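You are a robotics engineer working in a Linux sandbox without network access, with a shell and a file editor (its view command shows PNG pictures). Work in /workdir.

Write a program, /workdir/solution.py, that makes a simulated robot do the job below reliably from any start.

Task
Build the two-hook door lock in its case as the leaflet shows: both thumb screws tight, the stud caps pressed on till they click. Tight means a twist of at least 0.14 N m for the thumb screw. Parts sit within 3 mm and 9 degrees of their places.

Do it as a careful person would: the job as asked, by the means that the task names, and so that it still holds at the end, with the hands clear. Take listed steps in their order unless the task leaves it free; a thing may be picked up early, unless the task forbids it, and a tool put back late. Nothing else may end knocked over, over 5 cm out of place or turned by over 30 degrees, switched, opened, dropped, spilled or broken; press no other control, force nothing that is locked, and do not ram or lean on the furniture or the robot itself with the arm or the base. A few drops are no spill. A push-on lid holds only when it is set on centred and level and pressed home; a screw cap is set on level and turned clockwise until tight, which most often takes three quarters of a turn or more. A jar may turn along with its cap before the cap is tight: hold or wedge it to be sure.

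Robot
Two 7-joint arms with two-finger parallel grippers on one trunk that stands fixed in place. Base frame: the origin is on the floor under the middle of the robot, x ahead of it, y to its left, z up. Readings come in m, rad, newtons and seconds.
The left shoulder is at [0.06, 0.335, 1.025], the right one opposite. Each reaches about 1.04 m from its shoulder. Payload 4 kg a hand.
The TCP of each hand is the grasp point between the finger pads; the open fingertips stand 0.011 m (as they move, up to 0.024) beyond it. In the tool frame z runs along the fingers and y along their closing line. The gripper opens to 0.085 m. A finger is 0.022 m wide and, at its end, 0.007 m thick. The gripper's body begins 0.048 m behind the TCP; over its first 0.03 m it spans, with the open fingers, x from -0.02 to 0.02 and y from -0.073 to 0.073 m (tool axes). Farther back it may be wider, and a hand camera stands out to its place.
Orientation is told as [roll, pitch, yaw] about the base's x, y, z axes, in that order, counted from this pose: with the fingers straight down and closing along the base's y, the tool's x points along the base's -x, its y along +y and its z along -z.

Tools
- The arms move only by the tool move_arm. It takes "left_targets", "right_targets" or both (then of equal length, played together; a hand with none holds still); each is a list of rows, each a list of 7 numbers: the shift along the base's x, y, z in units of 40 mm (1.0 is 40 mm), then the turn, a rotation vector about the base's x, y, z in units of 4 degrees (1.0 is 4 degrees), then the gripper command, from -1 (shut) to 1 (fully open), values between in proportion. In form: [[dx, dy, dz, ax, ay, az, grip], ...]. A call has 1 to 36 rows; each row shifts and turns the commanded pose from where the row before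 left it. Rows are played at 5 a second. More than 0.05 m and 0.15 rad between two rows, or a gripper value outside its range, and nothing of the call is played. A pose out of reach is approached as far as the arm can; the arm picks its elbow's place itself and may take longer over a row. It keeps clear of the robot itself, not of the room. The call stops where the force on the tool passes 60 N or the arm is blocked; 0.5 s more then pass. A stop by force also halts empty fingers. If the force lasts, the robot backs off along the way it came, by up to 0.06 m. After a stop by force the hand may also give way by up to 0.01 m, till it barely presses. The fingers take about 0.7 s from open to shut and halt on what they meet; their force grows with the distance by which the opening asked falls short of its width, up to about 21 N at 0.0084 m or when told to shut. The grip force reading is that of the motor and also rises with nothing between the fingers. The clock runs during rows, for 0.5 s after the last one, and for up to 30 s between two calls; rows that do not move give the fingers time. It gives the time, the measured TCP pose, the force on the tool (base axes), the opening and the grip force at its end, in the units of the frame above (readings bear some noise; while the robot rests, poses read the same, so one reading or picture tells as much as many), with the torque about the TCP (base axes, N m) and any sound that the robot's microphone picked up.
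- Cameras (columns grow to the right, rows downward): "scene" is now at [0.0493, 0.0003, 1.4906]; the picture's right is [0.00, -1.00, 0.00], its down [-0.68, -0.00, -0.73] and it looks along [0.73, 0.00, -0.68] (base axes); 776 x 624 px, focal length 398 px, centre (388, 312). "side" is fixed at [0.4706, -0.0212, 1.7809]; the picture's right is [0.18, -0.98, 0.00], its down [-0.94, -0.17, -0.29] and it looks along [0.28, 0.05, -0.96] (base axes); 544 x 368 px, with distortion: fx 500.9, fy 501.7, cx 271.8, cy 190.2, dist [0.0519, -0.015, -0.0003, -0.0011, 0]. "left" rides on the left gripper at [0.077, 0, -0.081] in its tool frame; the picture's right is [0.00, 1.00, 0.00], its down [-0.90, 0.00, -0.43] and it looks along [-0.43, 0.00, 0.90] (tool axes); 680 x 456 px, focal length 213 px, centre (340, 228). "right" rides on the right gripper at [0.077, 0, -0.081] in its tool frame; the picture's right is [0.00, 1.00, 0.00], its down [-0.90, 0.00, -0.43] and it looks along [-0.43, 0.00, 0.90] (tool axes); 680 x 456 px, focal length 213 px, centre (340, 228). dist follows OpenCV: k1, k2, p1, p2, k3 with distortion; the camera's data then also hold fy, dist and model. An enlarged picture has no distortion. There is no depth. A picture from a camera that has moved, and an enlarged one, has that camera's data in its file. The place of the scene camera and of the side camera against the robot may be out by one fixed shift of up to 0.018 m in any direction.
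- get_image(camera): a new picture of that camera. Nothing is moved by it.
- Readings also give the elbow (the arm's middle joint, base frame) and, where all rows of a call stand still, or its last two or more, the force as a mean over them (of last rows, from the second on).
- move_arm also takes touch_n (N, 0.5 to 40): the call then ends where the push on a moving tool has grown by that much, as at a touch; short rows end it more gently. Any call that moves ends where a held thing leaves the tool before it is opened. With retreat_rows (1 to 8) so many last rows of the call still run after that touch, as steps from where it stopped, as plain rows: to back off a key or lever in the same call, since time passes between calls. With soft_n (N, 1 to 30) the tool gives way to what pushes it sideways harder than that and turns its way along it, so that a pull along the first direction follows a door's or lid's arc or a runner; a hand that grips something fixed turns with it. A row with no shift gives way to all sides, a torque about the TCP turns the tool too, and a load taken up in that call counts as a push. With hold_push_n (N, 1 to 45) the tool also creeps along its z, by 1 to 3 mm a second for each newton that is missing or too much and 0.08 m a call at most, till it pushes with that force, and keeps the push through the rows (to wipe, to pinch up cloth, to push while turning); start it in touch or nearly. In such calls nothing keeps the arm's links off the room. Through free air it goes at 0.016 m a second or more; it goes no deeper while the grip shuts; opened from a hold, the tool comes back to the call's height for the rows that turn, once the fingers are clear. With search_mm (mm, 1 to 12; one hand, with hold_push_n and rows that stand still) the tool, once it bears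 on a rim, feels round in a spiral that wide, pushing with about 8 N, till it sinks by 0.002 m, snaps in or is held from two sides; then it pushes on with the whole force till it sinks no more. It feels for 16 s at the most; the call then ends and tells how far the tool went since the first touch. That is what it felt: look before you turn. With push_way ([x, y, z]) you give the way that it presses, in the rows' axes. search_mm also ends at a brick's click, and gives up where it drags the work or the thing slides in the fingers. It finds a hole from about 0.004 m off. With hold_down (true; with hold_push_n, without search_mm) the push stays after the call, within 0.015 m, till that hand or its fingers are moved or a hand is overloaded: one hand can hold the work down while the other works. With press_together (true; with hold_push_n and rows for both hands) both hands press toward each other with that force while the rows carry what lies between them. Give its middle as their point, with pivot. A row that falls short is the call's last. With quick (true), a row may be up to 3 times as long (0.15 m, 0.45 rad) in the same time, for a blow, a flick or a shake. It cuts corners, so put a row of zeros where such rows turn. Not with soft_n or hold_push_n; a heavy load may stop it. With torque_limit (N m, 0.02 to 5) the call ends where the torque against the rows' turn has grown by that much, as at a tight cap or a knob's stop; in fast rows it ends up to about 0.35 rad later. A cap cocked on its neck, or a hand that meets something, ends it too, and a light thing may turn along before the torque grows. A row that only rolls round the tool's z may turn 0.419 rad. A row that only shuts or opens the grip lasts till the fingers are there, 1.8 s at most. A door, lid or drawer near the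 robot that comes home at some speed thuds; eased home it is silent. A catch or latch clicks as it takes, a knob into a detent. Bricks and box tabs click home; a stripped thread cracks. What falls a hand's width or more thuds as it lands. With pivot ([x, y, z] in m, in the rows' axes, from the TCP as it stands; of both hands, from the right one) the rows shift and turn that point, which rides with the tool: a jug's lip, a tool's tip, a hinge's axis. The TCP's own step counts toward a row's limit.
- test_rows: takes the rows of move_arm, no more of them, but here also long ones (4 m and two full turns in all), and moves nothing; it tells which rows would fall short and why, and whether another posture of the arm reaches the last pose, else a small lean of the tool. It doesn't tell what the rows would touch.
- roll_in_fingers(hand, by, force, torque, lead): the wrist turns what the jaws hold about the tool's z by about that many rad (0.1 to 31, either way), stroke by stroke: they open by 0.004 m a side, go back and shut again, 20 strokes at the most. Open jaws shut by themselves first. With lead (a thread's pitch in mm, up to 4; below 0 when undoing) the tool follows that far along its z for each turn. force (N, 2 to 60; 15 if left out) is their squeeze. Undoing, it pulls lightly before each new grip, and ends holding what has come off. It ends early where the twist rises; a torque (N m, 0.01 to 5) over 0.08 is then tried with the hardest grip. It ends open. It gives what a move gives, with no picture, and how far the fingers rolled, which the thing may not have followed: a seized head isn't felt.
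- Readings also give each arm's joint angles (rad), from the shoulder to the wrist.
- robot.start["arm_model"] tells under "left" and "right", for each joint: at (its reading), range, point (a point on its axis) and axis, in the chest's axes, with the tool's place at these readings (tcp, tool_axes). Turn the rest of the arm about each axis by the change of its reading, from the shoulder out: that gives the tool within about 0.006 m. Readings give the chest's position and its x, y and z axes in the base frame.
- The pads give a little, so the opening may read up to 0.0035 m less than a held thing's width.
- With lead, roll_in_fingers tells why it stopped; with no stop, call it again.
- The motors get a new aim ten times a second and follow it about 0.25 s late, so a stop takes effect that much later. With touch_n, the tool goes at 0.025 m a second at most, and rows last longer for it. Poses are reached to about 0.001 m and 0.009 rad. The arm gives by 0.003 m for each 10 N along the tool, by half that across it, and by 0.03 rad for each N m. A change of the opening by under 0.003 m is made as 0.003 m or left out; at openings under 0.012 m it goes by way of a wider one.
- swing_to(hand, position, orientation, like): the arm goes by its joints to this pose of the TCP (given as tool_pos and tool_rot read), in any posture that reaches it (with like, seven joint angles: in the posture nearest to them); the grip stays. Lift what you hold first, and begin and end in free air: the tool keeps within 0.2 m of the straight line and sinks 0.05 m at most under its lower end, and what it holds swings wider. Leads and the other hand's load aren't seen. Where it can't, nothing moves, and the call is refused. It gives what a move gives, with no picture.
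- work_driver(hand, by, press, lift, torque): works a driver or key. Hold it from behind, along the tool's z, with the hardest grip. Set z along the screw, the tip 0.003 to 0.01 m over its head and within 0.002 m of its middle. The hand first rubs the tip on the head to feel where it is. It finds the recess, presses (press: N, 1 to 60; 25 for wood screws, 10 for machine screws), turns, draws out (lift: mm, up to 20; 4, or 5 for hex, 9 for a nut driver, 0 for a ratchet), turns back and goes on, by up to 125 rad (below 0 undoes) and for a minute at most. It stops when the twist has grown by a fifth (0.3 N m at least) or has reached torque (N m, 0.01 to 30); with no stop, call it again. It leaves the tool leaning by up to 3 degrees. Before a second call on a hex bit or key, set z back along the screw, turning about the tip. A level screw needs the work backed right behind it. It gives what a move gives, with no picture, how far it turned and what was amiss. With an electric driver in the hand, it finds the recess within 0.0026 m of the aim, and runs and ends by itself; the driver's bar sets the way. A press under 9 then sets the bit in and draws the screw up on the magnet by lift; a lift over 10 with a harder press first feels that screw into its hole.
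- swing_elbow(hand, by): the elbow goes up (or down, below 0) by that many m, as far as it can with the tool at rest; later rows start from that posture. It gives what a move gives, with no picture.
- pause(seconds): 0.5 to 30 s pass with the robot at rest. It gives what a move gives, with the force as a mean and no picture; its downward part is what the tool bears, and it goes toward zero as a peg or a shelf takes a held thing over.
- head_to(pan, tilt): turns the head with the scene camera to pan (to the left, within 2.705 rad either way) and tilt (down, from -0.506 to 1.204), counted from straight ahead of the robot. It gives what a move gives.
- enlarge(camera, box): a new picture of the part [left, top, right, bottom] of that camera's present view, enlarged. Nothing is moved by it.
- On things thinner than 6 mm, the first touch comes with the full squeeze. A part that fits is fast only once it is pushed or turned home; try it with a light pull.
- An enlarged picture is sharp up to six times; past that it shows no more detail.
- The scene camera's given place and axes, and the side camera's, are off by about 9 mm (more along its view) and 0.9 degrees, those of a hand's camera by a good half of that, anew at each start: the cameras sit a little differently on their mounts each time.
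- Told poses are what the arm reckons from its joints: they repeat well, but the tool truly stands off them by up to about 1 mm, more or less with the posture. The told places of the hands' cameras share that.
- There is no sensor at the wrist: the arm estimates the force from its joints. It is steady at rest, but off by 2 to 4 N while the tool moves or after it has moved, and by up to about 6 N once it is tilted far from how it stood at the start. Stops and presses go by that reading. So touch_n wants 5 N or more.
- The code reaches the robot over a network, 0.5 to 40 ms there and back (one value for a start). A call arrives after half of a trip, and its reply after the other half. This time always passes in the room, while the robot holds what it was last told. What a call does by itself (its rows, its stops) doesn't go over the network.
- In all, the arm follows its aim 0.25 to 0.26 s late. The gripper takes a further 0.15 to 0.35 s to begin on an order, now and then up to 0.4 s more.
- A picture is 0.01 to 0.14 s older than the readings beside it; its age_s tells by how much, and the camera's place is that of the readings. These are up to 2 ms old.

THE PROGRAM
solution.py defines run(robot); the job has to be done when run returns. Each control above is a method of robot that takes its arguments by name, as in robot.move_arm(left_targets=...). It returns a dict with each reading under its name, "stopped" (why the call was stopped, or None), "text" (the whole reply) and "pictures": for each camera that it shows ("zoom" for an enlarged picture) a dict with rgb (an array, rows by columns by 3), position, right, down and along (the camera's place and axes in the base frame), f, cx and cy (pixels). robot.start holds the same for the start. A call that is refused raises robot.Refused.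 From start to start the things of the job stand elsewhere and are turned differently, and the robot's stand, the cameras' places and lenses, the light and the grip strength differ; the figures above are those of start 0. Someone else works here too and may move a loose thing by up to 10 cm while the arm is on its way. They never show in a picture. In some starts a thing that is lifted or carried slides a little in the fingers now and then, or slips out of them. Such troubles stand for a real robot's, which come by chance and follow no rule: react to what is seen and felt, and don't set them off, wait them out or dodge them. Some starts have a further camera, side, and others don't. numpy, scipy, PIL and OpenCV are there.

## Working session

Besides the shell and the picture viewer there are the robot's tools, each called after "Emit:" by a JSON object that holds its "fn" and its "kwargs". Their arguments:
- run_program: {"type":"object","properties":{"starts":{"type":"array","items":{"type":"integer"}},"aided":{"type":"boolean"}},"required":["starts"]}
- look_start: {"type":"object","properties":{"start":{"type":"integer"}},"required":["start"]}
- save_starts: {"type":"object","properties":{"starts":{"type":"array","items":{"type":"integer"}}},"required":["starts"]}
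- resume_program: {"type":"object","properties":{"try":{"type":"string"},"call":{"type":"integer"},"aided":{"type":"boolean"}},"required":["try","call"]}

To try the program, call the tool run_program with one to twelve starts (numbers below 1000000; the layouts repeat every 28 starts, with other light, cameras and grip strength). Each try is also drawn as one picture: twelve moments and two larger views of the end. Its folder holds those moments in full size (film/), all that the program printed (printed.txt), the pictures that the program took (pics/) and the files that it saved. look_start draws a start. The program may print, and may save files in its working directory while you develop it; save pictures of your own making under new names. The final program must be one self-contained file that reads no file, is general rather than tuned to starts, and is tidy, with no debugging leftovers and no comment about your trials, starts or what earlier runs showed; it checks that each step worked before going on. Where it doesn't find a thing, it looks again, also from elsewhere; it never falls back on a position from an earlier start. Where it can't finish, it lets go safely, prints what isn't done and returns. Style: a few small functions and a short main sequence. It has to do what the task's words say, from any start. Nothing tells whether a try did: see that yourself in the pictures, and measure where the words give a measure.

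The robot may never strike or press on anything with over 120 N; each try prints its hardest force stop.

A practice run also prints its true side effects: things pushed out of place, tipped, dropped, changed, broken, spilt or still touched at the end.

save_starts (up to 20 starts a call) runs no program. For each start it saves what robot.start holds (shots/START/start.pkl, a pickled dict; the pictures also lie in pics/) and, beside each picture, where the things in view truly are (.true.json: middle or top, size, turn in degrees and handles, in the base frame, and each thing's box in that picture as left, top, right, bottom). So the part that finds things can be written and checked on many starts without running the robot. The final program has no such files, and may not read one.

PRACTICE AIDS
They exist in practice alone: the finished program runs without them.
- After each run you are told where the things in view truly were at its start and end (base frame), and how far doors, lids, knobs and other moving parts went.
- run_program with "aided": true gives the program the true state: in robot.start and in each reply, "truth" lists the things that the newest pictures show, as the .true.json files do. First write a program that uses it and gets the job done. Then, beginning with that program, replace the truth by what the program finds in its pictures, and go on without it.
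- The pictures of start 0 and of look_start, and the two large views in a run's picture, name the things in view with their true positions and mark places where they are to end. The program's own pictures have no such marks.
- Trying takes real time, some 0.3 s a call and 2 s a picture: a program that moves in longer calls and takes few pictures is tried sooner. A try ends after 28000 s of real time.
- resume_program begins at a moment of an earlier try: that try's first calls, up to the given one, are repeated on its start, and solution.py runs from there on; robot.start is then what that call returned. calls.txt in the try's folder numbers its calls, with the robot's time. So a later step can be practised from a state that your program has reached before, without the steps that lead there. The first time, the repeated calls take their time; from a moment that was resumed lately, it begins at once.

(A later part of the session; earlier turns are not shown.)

```bash
cd /workdir && ls -la . src dev runs | head -120
```

```text
.:
total 124
drwxr-xr-x 10 agent agent  4096 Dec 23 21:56 .
drwxr-xr-x 22 root  root   4096 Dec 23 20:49 ..
drwxr-xr-x  2 agent agent  4096 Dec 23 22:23 __pycache__
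-rwxr-xr-x  1 agent agent   316 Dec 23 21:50 build.sh
drwxr-xr-x  2 agent agent  4096 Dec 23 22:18 dev
-rw-r--r--  1 agent agent   632 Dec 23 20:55 mont.py
drwxr-xr-x  2 agent agent  4096 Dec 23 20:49 pics
drwxr-xr-x 28 agent agent  4096 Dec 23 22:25 runs
drwxr-xr-x 16 agent agent  4096 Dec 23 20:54 shots
-rw-r--r--  1 agent agent 71008 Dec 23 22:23 solution.py
drwxr-xr-x  2 agent agent  4096 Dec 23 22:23 src
drwxr-xr-x  3 agent agent  4096 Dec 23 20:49 start0
drwxr-xr-x  2 agent agent  4096 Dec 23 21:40 tmp

dev:
total 1808
drwxr-xr-x  2 agent agent    4096 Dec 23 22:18 .
drwxr-xr-x 10 agent agent    4096 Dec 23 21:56 ..
-rw-r--r--  1 agent agent    2254 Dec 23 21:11 ba.py
-rw-r--r--  1 agent agent    1255 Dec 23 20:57 ex1.py
-rw-r--r--  1 agent agent    2391 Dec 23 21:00 ex2.py
-rw-r--r--  1 agent agent    1192 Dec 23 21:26 ex3.py
-rw-r--r--  1 agent agent    1731 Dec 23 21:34 ex4.py
-rw-r--r--  1 agent agent     789 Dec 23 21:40 ex5.py
-rw-r--r--  1 agent agent    1986 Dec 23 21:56 ex6.py
-rw-r--r--  1 agent agent    3006 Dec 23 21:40 exlib.py
-rw-r--r--  1 agent agent 1704946 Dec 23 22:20 found.pkl
-rw-r--r--  1 agent agent    3560 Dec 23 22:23 harness.py
-rw-r--r--  1 agent agent    3790 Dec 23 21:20 he.py
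-rw-r--r--  1 agent agent     293 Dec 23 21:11 he0.pkl
-rw-r--r--  1 agent agent     293 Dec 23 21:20 he1.pkl
-rw-r--r--  1 agent agent    1457 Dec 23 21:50 lib.py
-rw-r--r--  1 agent agent    4669 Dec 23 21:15 meas.py
-rw-r--r--  1 agent agent    4117 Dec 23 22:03 mounts.pkl
-rw-r--r--  1 agent agent    5976 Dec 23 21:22 pm.py
-rw-r--r--  1 agent agent    1441 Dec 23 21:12 rect.py
-rw-r--r--  1 agent agent     793 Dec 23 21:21 rig.py
-rw-r--r--  1 agent agent    2932 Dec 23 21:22 rigfit.py
-rw-r--r--  1 agent agent     441 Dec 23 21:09 show.py
-rw-r--r--  1 agent agent     781 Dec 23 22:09 sv.py
-rw-r--r--  1 agent agent    1144 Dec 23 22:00 t_bias.py
-rw-r--r--  1 agent agent    1142 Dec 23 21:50 t_cal.py
-rw-r--r--  1 agent agent    1496 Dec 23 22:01 t_cal2.py
-rw-r--r--  1 agent agent     250 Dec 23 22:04 t_cyl.py
-rw-r--r--  1 agent agent    3062 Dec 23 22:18 t_plan.py
-rw-r--r--  1 agent agent     964 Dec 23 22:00 t_rs.py
-rw-r--r--  1 agent agent     870 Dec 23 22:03 t_rs2.py
-rw-r--r--  1 agent agent    1549 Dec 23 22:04 t_sc.py
-rw-r--r--  1 agent agent    1333 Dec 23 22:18 t_sv.py

runs:
total 112
drwxr-xr-x 28 agent agent 4096 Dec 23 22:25 .
drwxr-xr-x 10 agent agent 4096 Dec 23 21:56 ..
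drwxr-xr-x  4 agent agent 4096 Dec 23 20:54 002_start0
drwxr-xr-x  4 agent agent 4096 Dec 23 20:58 003_start0
drwxr-xr-x  4 agent agent 4096 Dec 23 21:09 004_start0
drwxr-xr-x  4 agent agent 4096 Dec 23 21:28 005_start0
drwxr-xr-x  4 agent agent 4096 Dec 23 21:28 005_start1
drwxr-xr-x  4 agent agent 4096 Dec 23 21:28 005_start2
drwxr-xr-x  4 agent agent 4096 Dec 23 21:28 005_start3
drwxr-xr-x  4 agent agent 4096 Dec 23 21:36 006_start0
drwxr-xr-x  4 agent agent 4096 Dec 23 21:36 006_start1
drwxr-xr-x  4 agent agent 4096 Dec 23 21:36 006_start2
drwxr-xr-x  4 agent agent 4096 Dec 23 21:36 006_start3
drwxr-xr-x  4 agent agent 4096 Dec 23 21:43 007_start0
drwxr-xr-x  4 agent agent 4096 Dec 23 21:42 007_start1
drwxr-xr-x  4 agent agent 4096 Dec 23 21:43 007_start10
drwxr-xr-x  4 agent agent 4096 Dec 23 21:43 007_start13
drwxr-xr-x  4 agent agent 4096 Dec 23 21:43 007_start2
drwxr-xr-x  4 agent agent 4096 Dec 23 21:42 007_start3
drwxr-xr-x  4 agent agent 4096 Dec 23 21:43 007_start4
drwxr-xr-x  4 agent agent 4096 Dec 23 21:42 007_start5
drwxr-xr-x  4 agent agent 4096 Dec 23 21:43 007_start6
drwxr-xr-x  4 agent agent 4096 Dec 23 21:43 007_start7
drwxr-xr-x  4 agent agent 4096 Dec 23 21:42 007_start8
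drwxr-xr-x  4 agent agent 4096 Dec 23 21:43 007_start9
drwxr-xr-x  4 agent agent 4096 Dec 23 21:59 008_start0
drwxr-xr-x  4 agent agent 4096 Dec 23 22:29 009_start3
drwxr-xr-x  4 agent agent 4096 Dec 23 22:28 009_start4

src:
total 96
drwxr-xr-x  2 agent agent  4096 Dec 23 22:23 .
drwxr-xr-x 10 agent agent  4096 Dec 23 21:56 ..
-rw-r--r--  1 agent agent   443 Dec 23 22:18 00_head.py
-rw-r--r--  1 agent agent  7274 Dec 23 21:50 10_geometry.py
-rw-r--r--  1 agent agent  4860 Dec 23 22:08 20_parts.py
-rw-r--r--  1 agent agent  4428 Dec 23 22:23 22_kinds.py
-rw-r--r--  1 agent agent  1860 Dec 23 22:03 25_gripper.py
-rw-r--r--  1 agent agent  9635 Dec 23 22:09 30_vision.py
-rw-r--r--  1 agent agent 10761 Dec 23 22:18 35_survey.py
-rw-r--r--  1 agent agent  8844 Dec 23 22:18 40_hand.py
-rw-r--r--  1 agent agent  7919 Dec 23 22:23 50_plan.py
-rw-r--r--  1 agent agent  7824 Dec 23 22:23 60_bench.py
-rw-r--r--  1 agent agent  3578 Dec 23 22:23 70_job.py
```

```bash
cd /workdir && cat src/00_head.py src/10_geometry.py src/20_parts.py src/22_kinds.py src/25_gripper.py
```

```text
"""Builds the two-hook door lock. Lengths are in mm and angles in degrees unless a name says otherwise."""
import itertools
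from dataclasses import dataclass
from functools import cache, cached_property

import cv2
import numpy as np
from numpy.linalg import inv, norm
from scipy import ndimage
from scipy.optimize import linear_sum_assignment
from scipy.spatial.distance import cdist
from scipy.spatial.transform import Rotation

VOXEL = 0.5
# ---------------------------------------------------------------- poses and solids

def pose(xyz=(0, 0, 0), yaw=0.0, rot=None):
    """A 4 x 4 pose from a place and either a yaw or a rotation matrix."""
    T = np.eye(4)
    T[:3, :3] = turn((0, 0, yaw)) if rot is None else rot
    T[:3, 3] = xyz
    return T


def turn(vector):
    return Rotation.from_rotvec(np.array(vector, float), degrees=True).as_matrix()


def turn_vector(rot):
    return Rotation.from_matrix(rot[:3, :3]).as_rotvec(degrees=True)


def apply(T, points):
    return np.asarray(points, float) @ T[:3, :3].T + T[:3, 3]


def nudge(T, step):
    """T shifted by step[:3] and turned about its own origin by step[3:]."""
    return pose(T[:3, 3] + step[:3], rot=turn(step[3:]) @ T[:3, :3])


def offset(T, origin):
    """The step that nudges origin to T."""
    return np.r_[T[:3, 3] - origin[:3, 3], turn_vector(T[:3, :3] @ origin[:3, :3].T)]


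def freedom(T, shifts, turns, frame=None):
    """The likely nudges of T as columns: shifts along and turns about the axes of a frame (the base's, at T)."""
    frame = pose(T[:3, 3]) if frame is None else frame
    axes, arm = frame[:3, :3], T[:3, 3] - frame[:3, 3]
    swing = np.radians(np.cross(axes.T, arm).T)
    return np.block([[axes, swing], [np.zeros((3, 3)), axes]]) * np.r_[shifts, turns]


def unit(v):
    return v / np.maximum(norm(v, axis=-1, keepdims=True), 1e-9)


def heading(degrees):
    return np.array([np.cos(np.radians(degrees)), np.sin(np.radians(degrees))])


def bearing(v):
    return np.degrees(np.arctan2(v[1], v[0]))


def circle(r, x=0.0, y=0.0, corners=28):
    return heading(np.arange(corners) * 360 / corners).T * r + (x, y)


def rectangle(x0, x1, y0, y1, r=0.0):
    (x0, x1), (y0, y1) = sorted((x0, x1)), sorted((y0, y1))
    corners = np.array([(x1 - r, y1 - r), (x0 + r, y1 - r), (x0 + r, y0 + r), (x1 - r, y0 + r)])
    if not r:
        return corners
    return np.array([c + r * heading(90 * k + a) for k, c in enumerate(corners) for a in (0, 30, 60, 90)])


def mirrored(half):
    """A whole outline from its half at x >= 0."""
    return np.array(list(half) + [(-x, y) for x, y in half[::-1] if x])


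def box_crossing(low, high, points, way):
    """How far along its way each point's ray enters and leaves a box."""
    cuts = np.stack([(low - points) / (way + 1e-9), (high - points) / (way + 1e-9)])
    return np.maximum(cuts.min(0).max(-1), 0.5), cuts.max(0).min(-1)


class Solid:
    """An outline drawn out from low to high along an axis, whose place in the outline z then takes.

    top and foot are (height, inset) of a taper at that end; a hole takes material away."""

    def __init__(self, outline, low, high, top=None, foot=None, hole=False, along="z"):
        outline = np.array(outline, float)
        x, y = outline.T
        if (np.sum(x * np.roll(y, -1) - y * np.roll(x, -1)) < 0) != hole:
            outline = outline[::-1]
        outward = unit(np.roll(outline, -1, 0) - outline)[:, ::-1] * (1, -1)
        before = np.roll(outward, 1, 0)
        mitre = (outward + before) / (1 + np.sum(outward * before, 1))[:, None]
        levels = [(low, foot[1]), (low + foot[0], 0)] if foot else [(low, 0)]
        levels += [(high - top[0], 0), (high, top[1])] if top else [(high, 0)]
        self.rings = np.array([np.c_[outline - mitre * inset, np.full(len(x), z)] for z, inset in levels])
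        self.hole, self.axes = hole, {"x": [2, 1, 0], "y": [0, 2, 1], "z": [0, 1, 2]}[along]

    def edges(self):
        """The edges as (start, end, normal of one face, normal of the other); of a hole, only its upper rim."""
        here, ahead = self.rings, np.roll(self.rings, -1, 1)
        sides = unit(np.cross(ahead[:-1] - here[:-1], here[1:] - here[:-1]))
        cap = np.broadcast_to((0.0, 0.0, 1.0), here[:1].shape)
        faces = np.concatenate([-cap, sides, cap])
        around = np.stack([here, ahead, faces[:-1], faces[1:]], 2)
        upright = np.stack([here[:-1], here[1:], sides, np.roll(sides, 1, 1)], 2)
        edges = around[-1] if self.hole else np.concatenate([around, upright])
        return edges.reshape(-1, 4, 3)[..., self.axes]

    def draw(self, mask, project):
        """Draws the solid's silhouette into a mask."""
        rings = np.round(project(self.rings[..., self.axes]) * 16).astype(np.int32)
        walls = np.stack([rings[0], np.roll(rings[0], 1, 0), np.roll(rings[-1], 1, 0), rings[-1]], 1)
        for face in (*rings, *walls):
            cv2.fillPoly(mask, [face], 1, shift=4)

    def stamp(self, filled, corner):
        """Draws the solid into a voxel grid."""
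        grid = filled.transpose(self.axes)
        rings = (self.rings - corner[self.axes]) / VOXEL
        heights = rings[:, 0, 2]
        for k in range(max(0, round(heights[0]) - self.hole), min(grid.shape[2], round(heights[-1]) + 1 + self.hole)):
            at = np.interp(k, heights, np.arange(len(rings)))
            below = min(int(at), len(rings) - 2)
            outline = rings[below] + (at - below) * (rings[below + 1] - rings[below])
            mask = np.zeros(grid.shape[:2], np.uint8)
            cv2.fillPoly(mask, [np.round(outline[:, 1::-1] * 16).astype(np.int32)], 1, shift=4)
            grid[:, :, k][mask > 0] = not self.hole


class Shape:
    """A rigid body made of solids, with its edges, its inside and points on its skin."""

    def __init__(self, *solids):
        self.solids = solids
        self.edges = np.concatenate([s.edges() for s in solids])
        one, other = self.edges[:, 2], self.edges[:, 3]
        self.sharp = (np.sum(one * other, 1) < 0.6) | (np.maximum(one[:, 2], other[:, 2]) > 0.999)
        self.low, self.high = self.edges[:, 0].min(0), self.edges[:, 0].max(0)
        self.middle, self.radius = (self.low + self.high) / 2, norm(self.high - self.low) / 2
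        self.corner = self.low - 2 * VOXEL
        self.corners = np.array(list(itertools.product(*zip(self.low, self.high))))

    @cached_property
    def filled(self):
        grid = np.zeros(np.ceil((self.high - self.corner) / VOXEL).astype(int) + 3, bool)
        for solid in self.solids:
            solid.stamp(grid, self.corner)
        return grid

    @cached_property
    def core(self):
        return ndimage.binary_erosion(self.filled)

    @cached_property
    def skin(self):
        cells = np.argwhere(self.filled & ~self.core)
        cells = cells[np.random.default_rng(0).permutation(len(cells))]
        points = cells[np.unique(cells // 4, axis=0, return_index=True)[1]] * VOXEL + self.corner
        return np.clip(points, self.low, self.high)

    def hides(self, points, eye):
        """Which of the points lie behind this body as seen from the eye (all in its frame)."""
        way = unit(eye - points)
        enter, leave = box_crossing(self.low, self.high, points, way)
        hidden = np.zeros(len(points), bool)
        crossing = np.flatnonzero(leave > enter)
        if len(crossing):
            steps = np.linspace(enter[crossing], leave[crossing], int(min(70, (leave - enter).max() / 0.7)) + 2)
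            cells = np.round((points[crossing] + steps[..., None] * way[crossing] - self.corner) / VOXEL).astype(int)
            hidden[crossing] = self.core[cells[..., 0], cells[..., 1], cells[..., 2]].any(0)
        return hidden
# ---------------------------------------------------------------- the shapes of the parts

BEVEL = (0.3, 0.3)
BOTH = (-1, 1)
STAND_HOLES = (-50, 0, 50)


def pin(r, x, y, low, high, taper=(3.0, 1.2)):
    return Solid(circle(r, x, y), low, high, top=taper)


def bore(r, x, y, low, high):
    return Solid(circle(r, x, y), low, high, hole=True)


def block(x0, x1, y0, y1, low, high, r=0.0, **kind):
    return Solid(rectangle(x0, x1, y0, y1, r), low, high, **kind)


def case_shape():
    ring = heading(np.linspace(129, 411, 12)).T
    solids = [block(-110, 110, -31, 31, 0, 3, r=4, top=BEVEL), block(-20, 20, 28, 31, 0, 7.5, top=BEVEL),
              block(18, 40, -22.3, 1.3, 3, 6), block(19.6, 38.4, -20.7, -0.3, 3, 6, hole=True),
              block(-37.4, -20.6, -25, 4.3, 3, 6), block(-35.8, -22.2, -25, 2.7, 3, 6, hole=True),
              Solid(np.r_[14.8 * ring, 13.4 * ring[::-1]] + (0, -5), 3, 6)]
    for s in BOTH:
        solids += [block(20 * s, 110 * s, 28, 31, 0, 21, top=BEVEL), block(107 * s, 110 * s, -26.5, 31, 0, 21, top=BEVEL),
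                   block(20.3 * s, 43.7 * s, 16.7, 28, 3, 6), block(21.9 * s, 42.1 * s, 18.3, 27.5, 3, 6, hole=True),
                   pin(6.5, 96 * s, 17, 3, 21, (0.5, 0.5)), bore(2.8, 96 * s, 17, 9, 21),
                   pin(3.5, 92 * s, -11, 3, 29), pin(4, 58 * s, -5, 3, 19.5)]
        solids += [pin(2, x * s, y, 3, 9, (2.5, 1)) for x, y in ((8.7, 13), (49.3, -22), (66.7, -22))]
    return Shape(*solids)


CRANK = [(6, 9.6), (6, 17), (4.2, 21.2), (0, 23)]


def hook_shape():
    boss = mirrored([(6, -9.6), (9.2, -6.3), (11, -2.3), (11, 2.3), (9.2, 6.3)] + CRANK)
    claw = [(-6, -38), (-2.9, -44), (4.1, -47), (13, -46), (19, -41), (21, -34), (20, -29.1), (14.1, -29.1),
            (13, -35), (10, -37), (6, -35)]
    return Shape(Solid(list(boss) + claw, 0, 9, top=BEVEL), bore(4.5, 0, 0, 0, 9), pin(2.5, 0, 17, 9, 17))


def hub_shape():
    disc = [(2, -11.8), (5.8, -10.5), (9, -7.9), (11.1, -4.4), (11.9, -0.5), (11.4, 3.4), (9.7, 6.9), (7, 9.5)]
    return Shape(Solid(mirrored(disc + CRANK), 0, 9, top=BEVEL), block(-4.65, 4.65, -4.65, 4.65, 0, 9, hole=True),
                 pin(2.5, 0, 17, 9, 17))


def faceplate_shape():
    outline = [(125, 0), (125, 18), (-125, 18), (-125, 0)]
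    for x, height in ((-58, 10), (-29, 12), (58, 10)):
        outline += [(x - 7, 0), (x - 7, height), (x + 7, height), (x + 7, 0)]
    solids = [Solid(outline, -20, -16, along="y")]
    for s in BOTH:
        solids += [block(82 * s, 102 * s, -16, 10, 0, 12), bore(4.05, 92 * s, 0, 0, 12)]
    return Shape(*solids)


def cover_shape():
    solids = [block(-110, 110, -29, 29, 0, 3, r=4, top=BEVEL), bore(6.5, 0, -7, 0, 3)]
    for s in BOTH:
        solids += [bore(3.3, 96 * s, 15, 0, 3), bore(4.1, 92 * s, -13, 0, 3), pin(3, 62 * s, 16, 3, 28, (3, 1))]
    return Shape(*solids)


def backplate_shape():
    return Shape(block(-76, 76, -24, 24, 0, 9, r=9, top=(0.5, 0.5)), bore(6.5, 0, -10, 0, 9), bore(9, -32, -8, 0, 9),
                 bore(3.55, -62, 13, 0, 9), bore(3.55, 62, 13, 0, 9))


def handle_shape():
    arch = mirrored([(34, 41.8), (42, 38.2), (46, 30), (47, 0), (36.3, 0), (34, 25), (29.2, 29.6)])
    foot = mirrored([(7.2, 44.3), (9, 54), (9, 62), (7.8, 66.5), (4.5, 69.8), (0, 71)])[:, ::-1]
    solids = [Solid(arch, -7, 7, top=(1, 1), foot=(1, 1), along="y")]
    for s in BOTH:
        solids += [Solid(foot * (s, 1), 0, 8, top=(0.5, 0.5)), bore(3.55, 62 * s, 0, 0, 8)]
    return Shape(*solids)


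def lever_shape():
    half = [(0, -9.5), (4.7, -8.2), (8.2, -4.7), (9.5, 0), (8.1, 5.1), (5, 28), (2.4, 31)]
    return Shape(Solid(mirrored(half)[:, ::-1], 0, 16, top=(0.6, 0.6)))


SHAPES = {
    "case": case_shape(), "hook": hook_shape(), "hub": hub_shape(), "faceplate": faceplate_shape(),
    "cover": cover_shape(), "backplate": backplate_shape(), "handle": handle_shape(), "lever": lever_shape(),
    "plunger": Shape(Solid(mirrored([(2, -21), (6, -15), (6, 21)]), 0, 11, top=BEVEL)),
    "detent": Shape(block(-8, 8, -9, 9, 0, 13.5, top=(0.5, 0.5), foot=(0.5, 0.5))),
    "guide": Shape(block(-9, 9, -4, 4, 0, 15.8, top=(0.5, 0.5), foot=(0.5, 0.5))),
    "bar": Shape(block(-70, 70, -6.5, 6.5, 0, 6, r=4.5, top=BEVEL), *(bore(3.35, x, 0, 0, 6) for x in (-58, 0, 58))),
    "screw": Shape(Solid(circle(9.9), 11.5, 22, top=(0.7, 0.7), foot=(0.7, 0.7)), Solid(circle(3), 0, 11.5, foot=(2, 1))),
    "spindle": Shape(block(-4, 4, -4, 4, 0, 43, top=(2, 1.5))),
    "cylinder": Shape(Solid(circle(8.5), 0, 22, top=(0.7, 0.7), foot=(1.5, 1)), block(-0.7, 0.7, -4, 4, 21, 22, hole=True)),
    "cap": Shape(Solid(circle(7), 0, 10.2)),
    "rack": Shape(block(-40, 40, -5, 5, 0, 4), block(40, 50, -65, 65, 0, 10), block(-50, -40, -65, 65, 0, 10)),
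    "stand": Shape(block(-75, 75, -16, 16, 0, 18.5, r=3, top=(0.5, 0.5)), *(bore(3.1, x, 0, 4, 18.5) for x in STAND_HOLES)),
}
# ---------------------------------------------------------------- the kinds of parts, and the leaflet's steps

@dataclass(frozen=True)
class Grip:
    """Two opposite faces of a part: their distance, the bearing of the line between them (None for a round part),
    and their extent along the pads and in height. shifts are the places of the pads' middle along the faces."""
    width: float
    across: float
    span: tuple
    heights: tuple
    centre: tuple = (0, 0)
    shifts: tuple = (0,)
    cost: float = 0.0


@dataclass(frozen=True)
class Kind:
    """How many there are, their colour, the least turn that leaves one the same, and how high over its seat it enters."""
    name: str
    count: int
    tone: str
    period: int
    entry: float = 0.0
    grips: tuple = ()

    @property
    def shape(self):
        return SHAPES[self.name]


ROUND = 30
CRANK_PIN = Grip(5, None, (-1, 1), (9, 15), (0, 17), (0, -7, 7), 7)
KINDS = {kind.name: kind for kind in (
    Kind("case", 1, "grey", 360, 0, (Grip(62, 90, (-19, 19), (0, 3)),)),
    Kind("plunger", 1, "brass", 360, 3, (Grip(12, 0, (-17, 17), (0, 11), (0, 2), (0, -7, 7)),
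                                         Grip(42, 90, (-2, 2), (0, 11), shifts=(0, -5, 5), cost=2))),
    Kind("detent", 1, "red", 180, 3, (Grip(16, 0, (-9, 9), (0, 13), shifts=(0, -6, 6)),
                                      Grip(18, 90, (-8, 8), (0, 13), shifts=(0, -6, 6)))),
    Kind("guide", 2, "pale", 180, 18, (Grip(18, 0, (-4, 4), (0, 15), shifts=(0, -9, 9)),
                                       Grip(8, 90, (-9, 9), (0, 15), shifts=(0, -6, 6)))),
    Kind("hub", 1, "brass", 360, 6, (Grip(23.8, 0, (-2, 2), (0, 9), shifts=(0, -5, 5)),
                                     Grip(34.8, 90, (-1, 1), (0, 9), (0, 5.6), (0, -5, 5), 1), CRANK_PIN)),
    Kind("hook", 2, "grey", 360, 16.5, (Grip(22, 0, (-2, 2), (0, 9), shifts=(0, -5, 5)),
                                        Grip(70, 93, (-2, 2), (0, 9), (2, -12), (0, -5, 5), 4), CRANK_PIN)),
    Kind("bar", 1, "brass", 180, 8, (Grip(13, 90, (-40, 40), (0, 6), shifts=(0, -8, 8)),)),
    Kind("faceplate", 1, "grey", 360, 26, (Grip(4, 90, (-22, 22), (0, 18), (0, -18), (0, -7, 7)),)),
    Kind("cover", 1, "grey", 360, 8, (Grip(58, 90, (-40, 40), (0, 3), shifts=(0, -8, 8)),
                                      *(Grip(6, None, (-1, 1), (3, 25), (62 * s, 16), cost=8) for s in BOTH))),
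    Kind("screw", 2, "brass", ROUND, 11, (Grip(19.8, None, (-1, 1), (12, 21)),)),
    Kind("backplate", 1, "pale", 360, 25, (Grip(48, 90, (-40, 40), (0, 9), shifts=(0, -12, 12)),)),
    Kind("spindle", 1, "black", 90, 30, (Grip(8, 0, (-4, 4), (22, 41)), Grip(8, 90, (-4, 4), (22, 41)))),
    Kind("lever", 1, "black", 360, 13, (Grip(19, 90, (-1, 1), (0, 15), shifts=(0, -5, 5)),
                                        Grip(40.5, 0, (-1, 1), (0, 15), (10.75, 0), (0, -5, 5), 2))),
    Kind("cylinder", 1, "brass", 180, 9, (Grip(17, None, (-1, 1), (2, 21)),)),
    Kind("handle", 1, "pale", 180, 16, (Grip(14, 90, (-29, 29), (30, 41), shifts=(0, -10, 10)),)),
    Kind("cap", 2, "black", ROUND, 8, (Grip(14, None, (-1, 1), (0, 10)),)),
    Kind("rack", 1, "brass", 180), Kind("stand", 1, "brass", 180))}

# The parts in the leaflet's order, each with its seat in the case's frame.
LEAFLET = [("plunger", -29, -19, 3), ("detent", 29, -10.5, 3), ("guide", -32, 23, 3), ("guide", 32, 23, 3),
           ("hub", 0, -5, 3), ("hook", -58, -5, 3), ("hook", 58, -5, 3), ("bar", 0, 12, 12), ("faceplate", 0, -11, 3),
           ("cover", 0, 2, 21), ("screw", -96, 17, 12.5), ("screw", 96, 17, 12.5), ("backplate", 0, 5, 24),
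           ("spindle", 0, -5, 3), ("lever", 0, -5, 33), ("cylinder", -32, -3, 24), ("handle", 0, 18, 33),
           ("cap", -62, 18, 41), ("cap", 62, 18, 41)]
# What a part goes onto or into, where that is not the case.
MATES = {"screw": "cover", "backplate": "cover", "spindle": "hub", "lever": "spindle", "cylinder": "backplate",
         "handle": "cover", "cap": "cover"}


@dataclass(eq=False)
class Thing:
    """A part where it is in the base frame and, once it is in the lock, its seat."""
    kind: Kind
    pose: np.ndarray
    seat: np.ndarray = None

    @property
    def body(self):
        return self.kind.shape, self.pose

    @property
    def middle(self):
        return apply(self.pose, self.kind.shape.middle)

    @property
    def skin(self):
        return apply(self.pose, self.kind.shape.skin)
# ---------------------------------------------------------------- the gripper, in its tool frame

FULLY_OPEN = 85.2
PAD_WIDTH, PAD_LENGTH, PAD_THICKNESS = 22.0, 37.5, 6.6


def fingertip(opening):
    """How far the fingertips stand beyond the TCP."""
    return np.sqrt(57.49 ** 2 - (opening / 2 - 5.7) ** 2) - 33


def gripper_boxes(narrow, wide=None):
    """(low, high) corners of boxes round the hand while its opening goes from narrow to wide."""
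    inner, outer, tip = narrow / 2, (narrow if wide is None else wide) / 2, fingertip(narrow)
    finger = np.array([[(-11, inner, tip - PAD_LENGTH), (11, outer + PAD_THICKNESS, tip)],
                       [(-11, inner, tip - 45), (11, outer + 13, tip - 9)],
                       [(-20, inner, -85), (20, outer + 32, tip - 37)]])
    body = [[(-22, -73, -85), (22, 73, -48)], [(-45, -60, -330), (45, 60, -68)], [(52, -24, -115), (104, 24, -52)],
            [(-62, -24, -155), (-35, 24, -95)], [(0, -48, -215), (100, 48, -150)]]
    return np.concatenate([finger, np.sort(finger * (1, -1, 1), axis=1), body])


def open_fingers_shape():
    """The open pads and the palm, on which a hand's camera is gauged."""
    corner = [(6.28, 6.28) + 4.72 * heading(a) for a in (0, 22.5, 45, 67.5, 90)]
    pad = mirrored([(11, -26.58)] + corner)
    palm = mirrored([(15.16, -55), (15.16, -49.27), (7.79, -49.27), (0, -51.34)])[:, ::-1]
    layers = [sorted((inner * s, outer * s)) for s in BOTH for inner, outer in ((42.76, 44.33), (44.33, 49.4))]
    return Shape(*(Solid(pad, *layer, along="y") for layer in layers), Solid(palm, 8.47, 11.47, along="x"))


OPEN_FINGERS = open_fingers_shape()
KNUCKLES = np.array([[(-15, 47, -50), (15, 62, -29)], [(-15, -62, -50), (15, -47, -29)], [(-15, 36, -60), (15, 62, -38)],
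                     [(-15, -62, -60), (15, -36, -38)], [(-20, -25, -75), (12.5, 25, -54.5)]])
```

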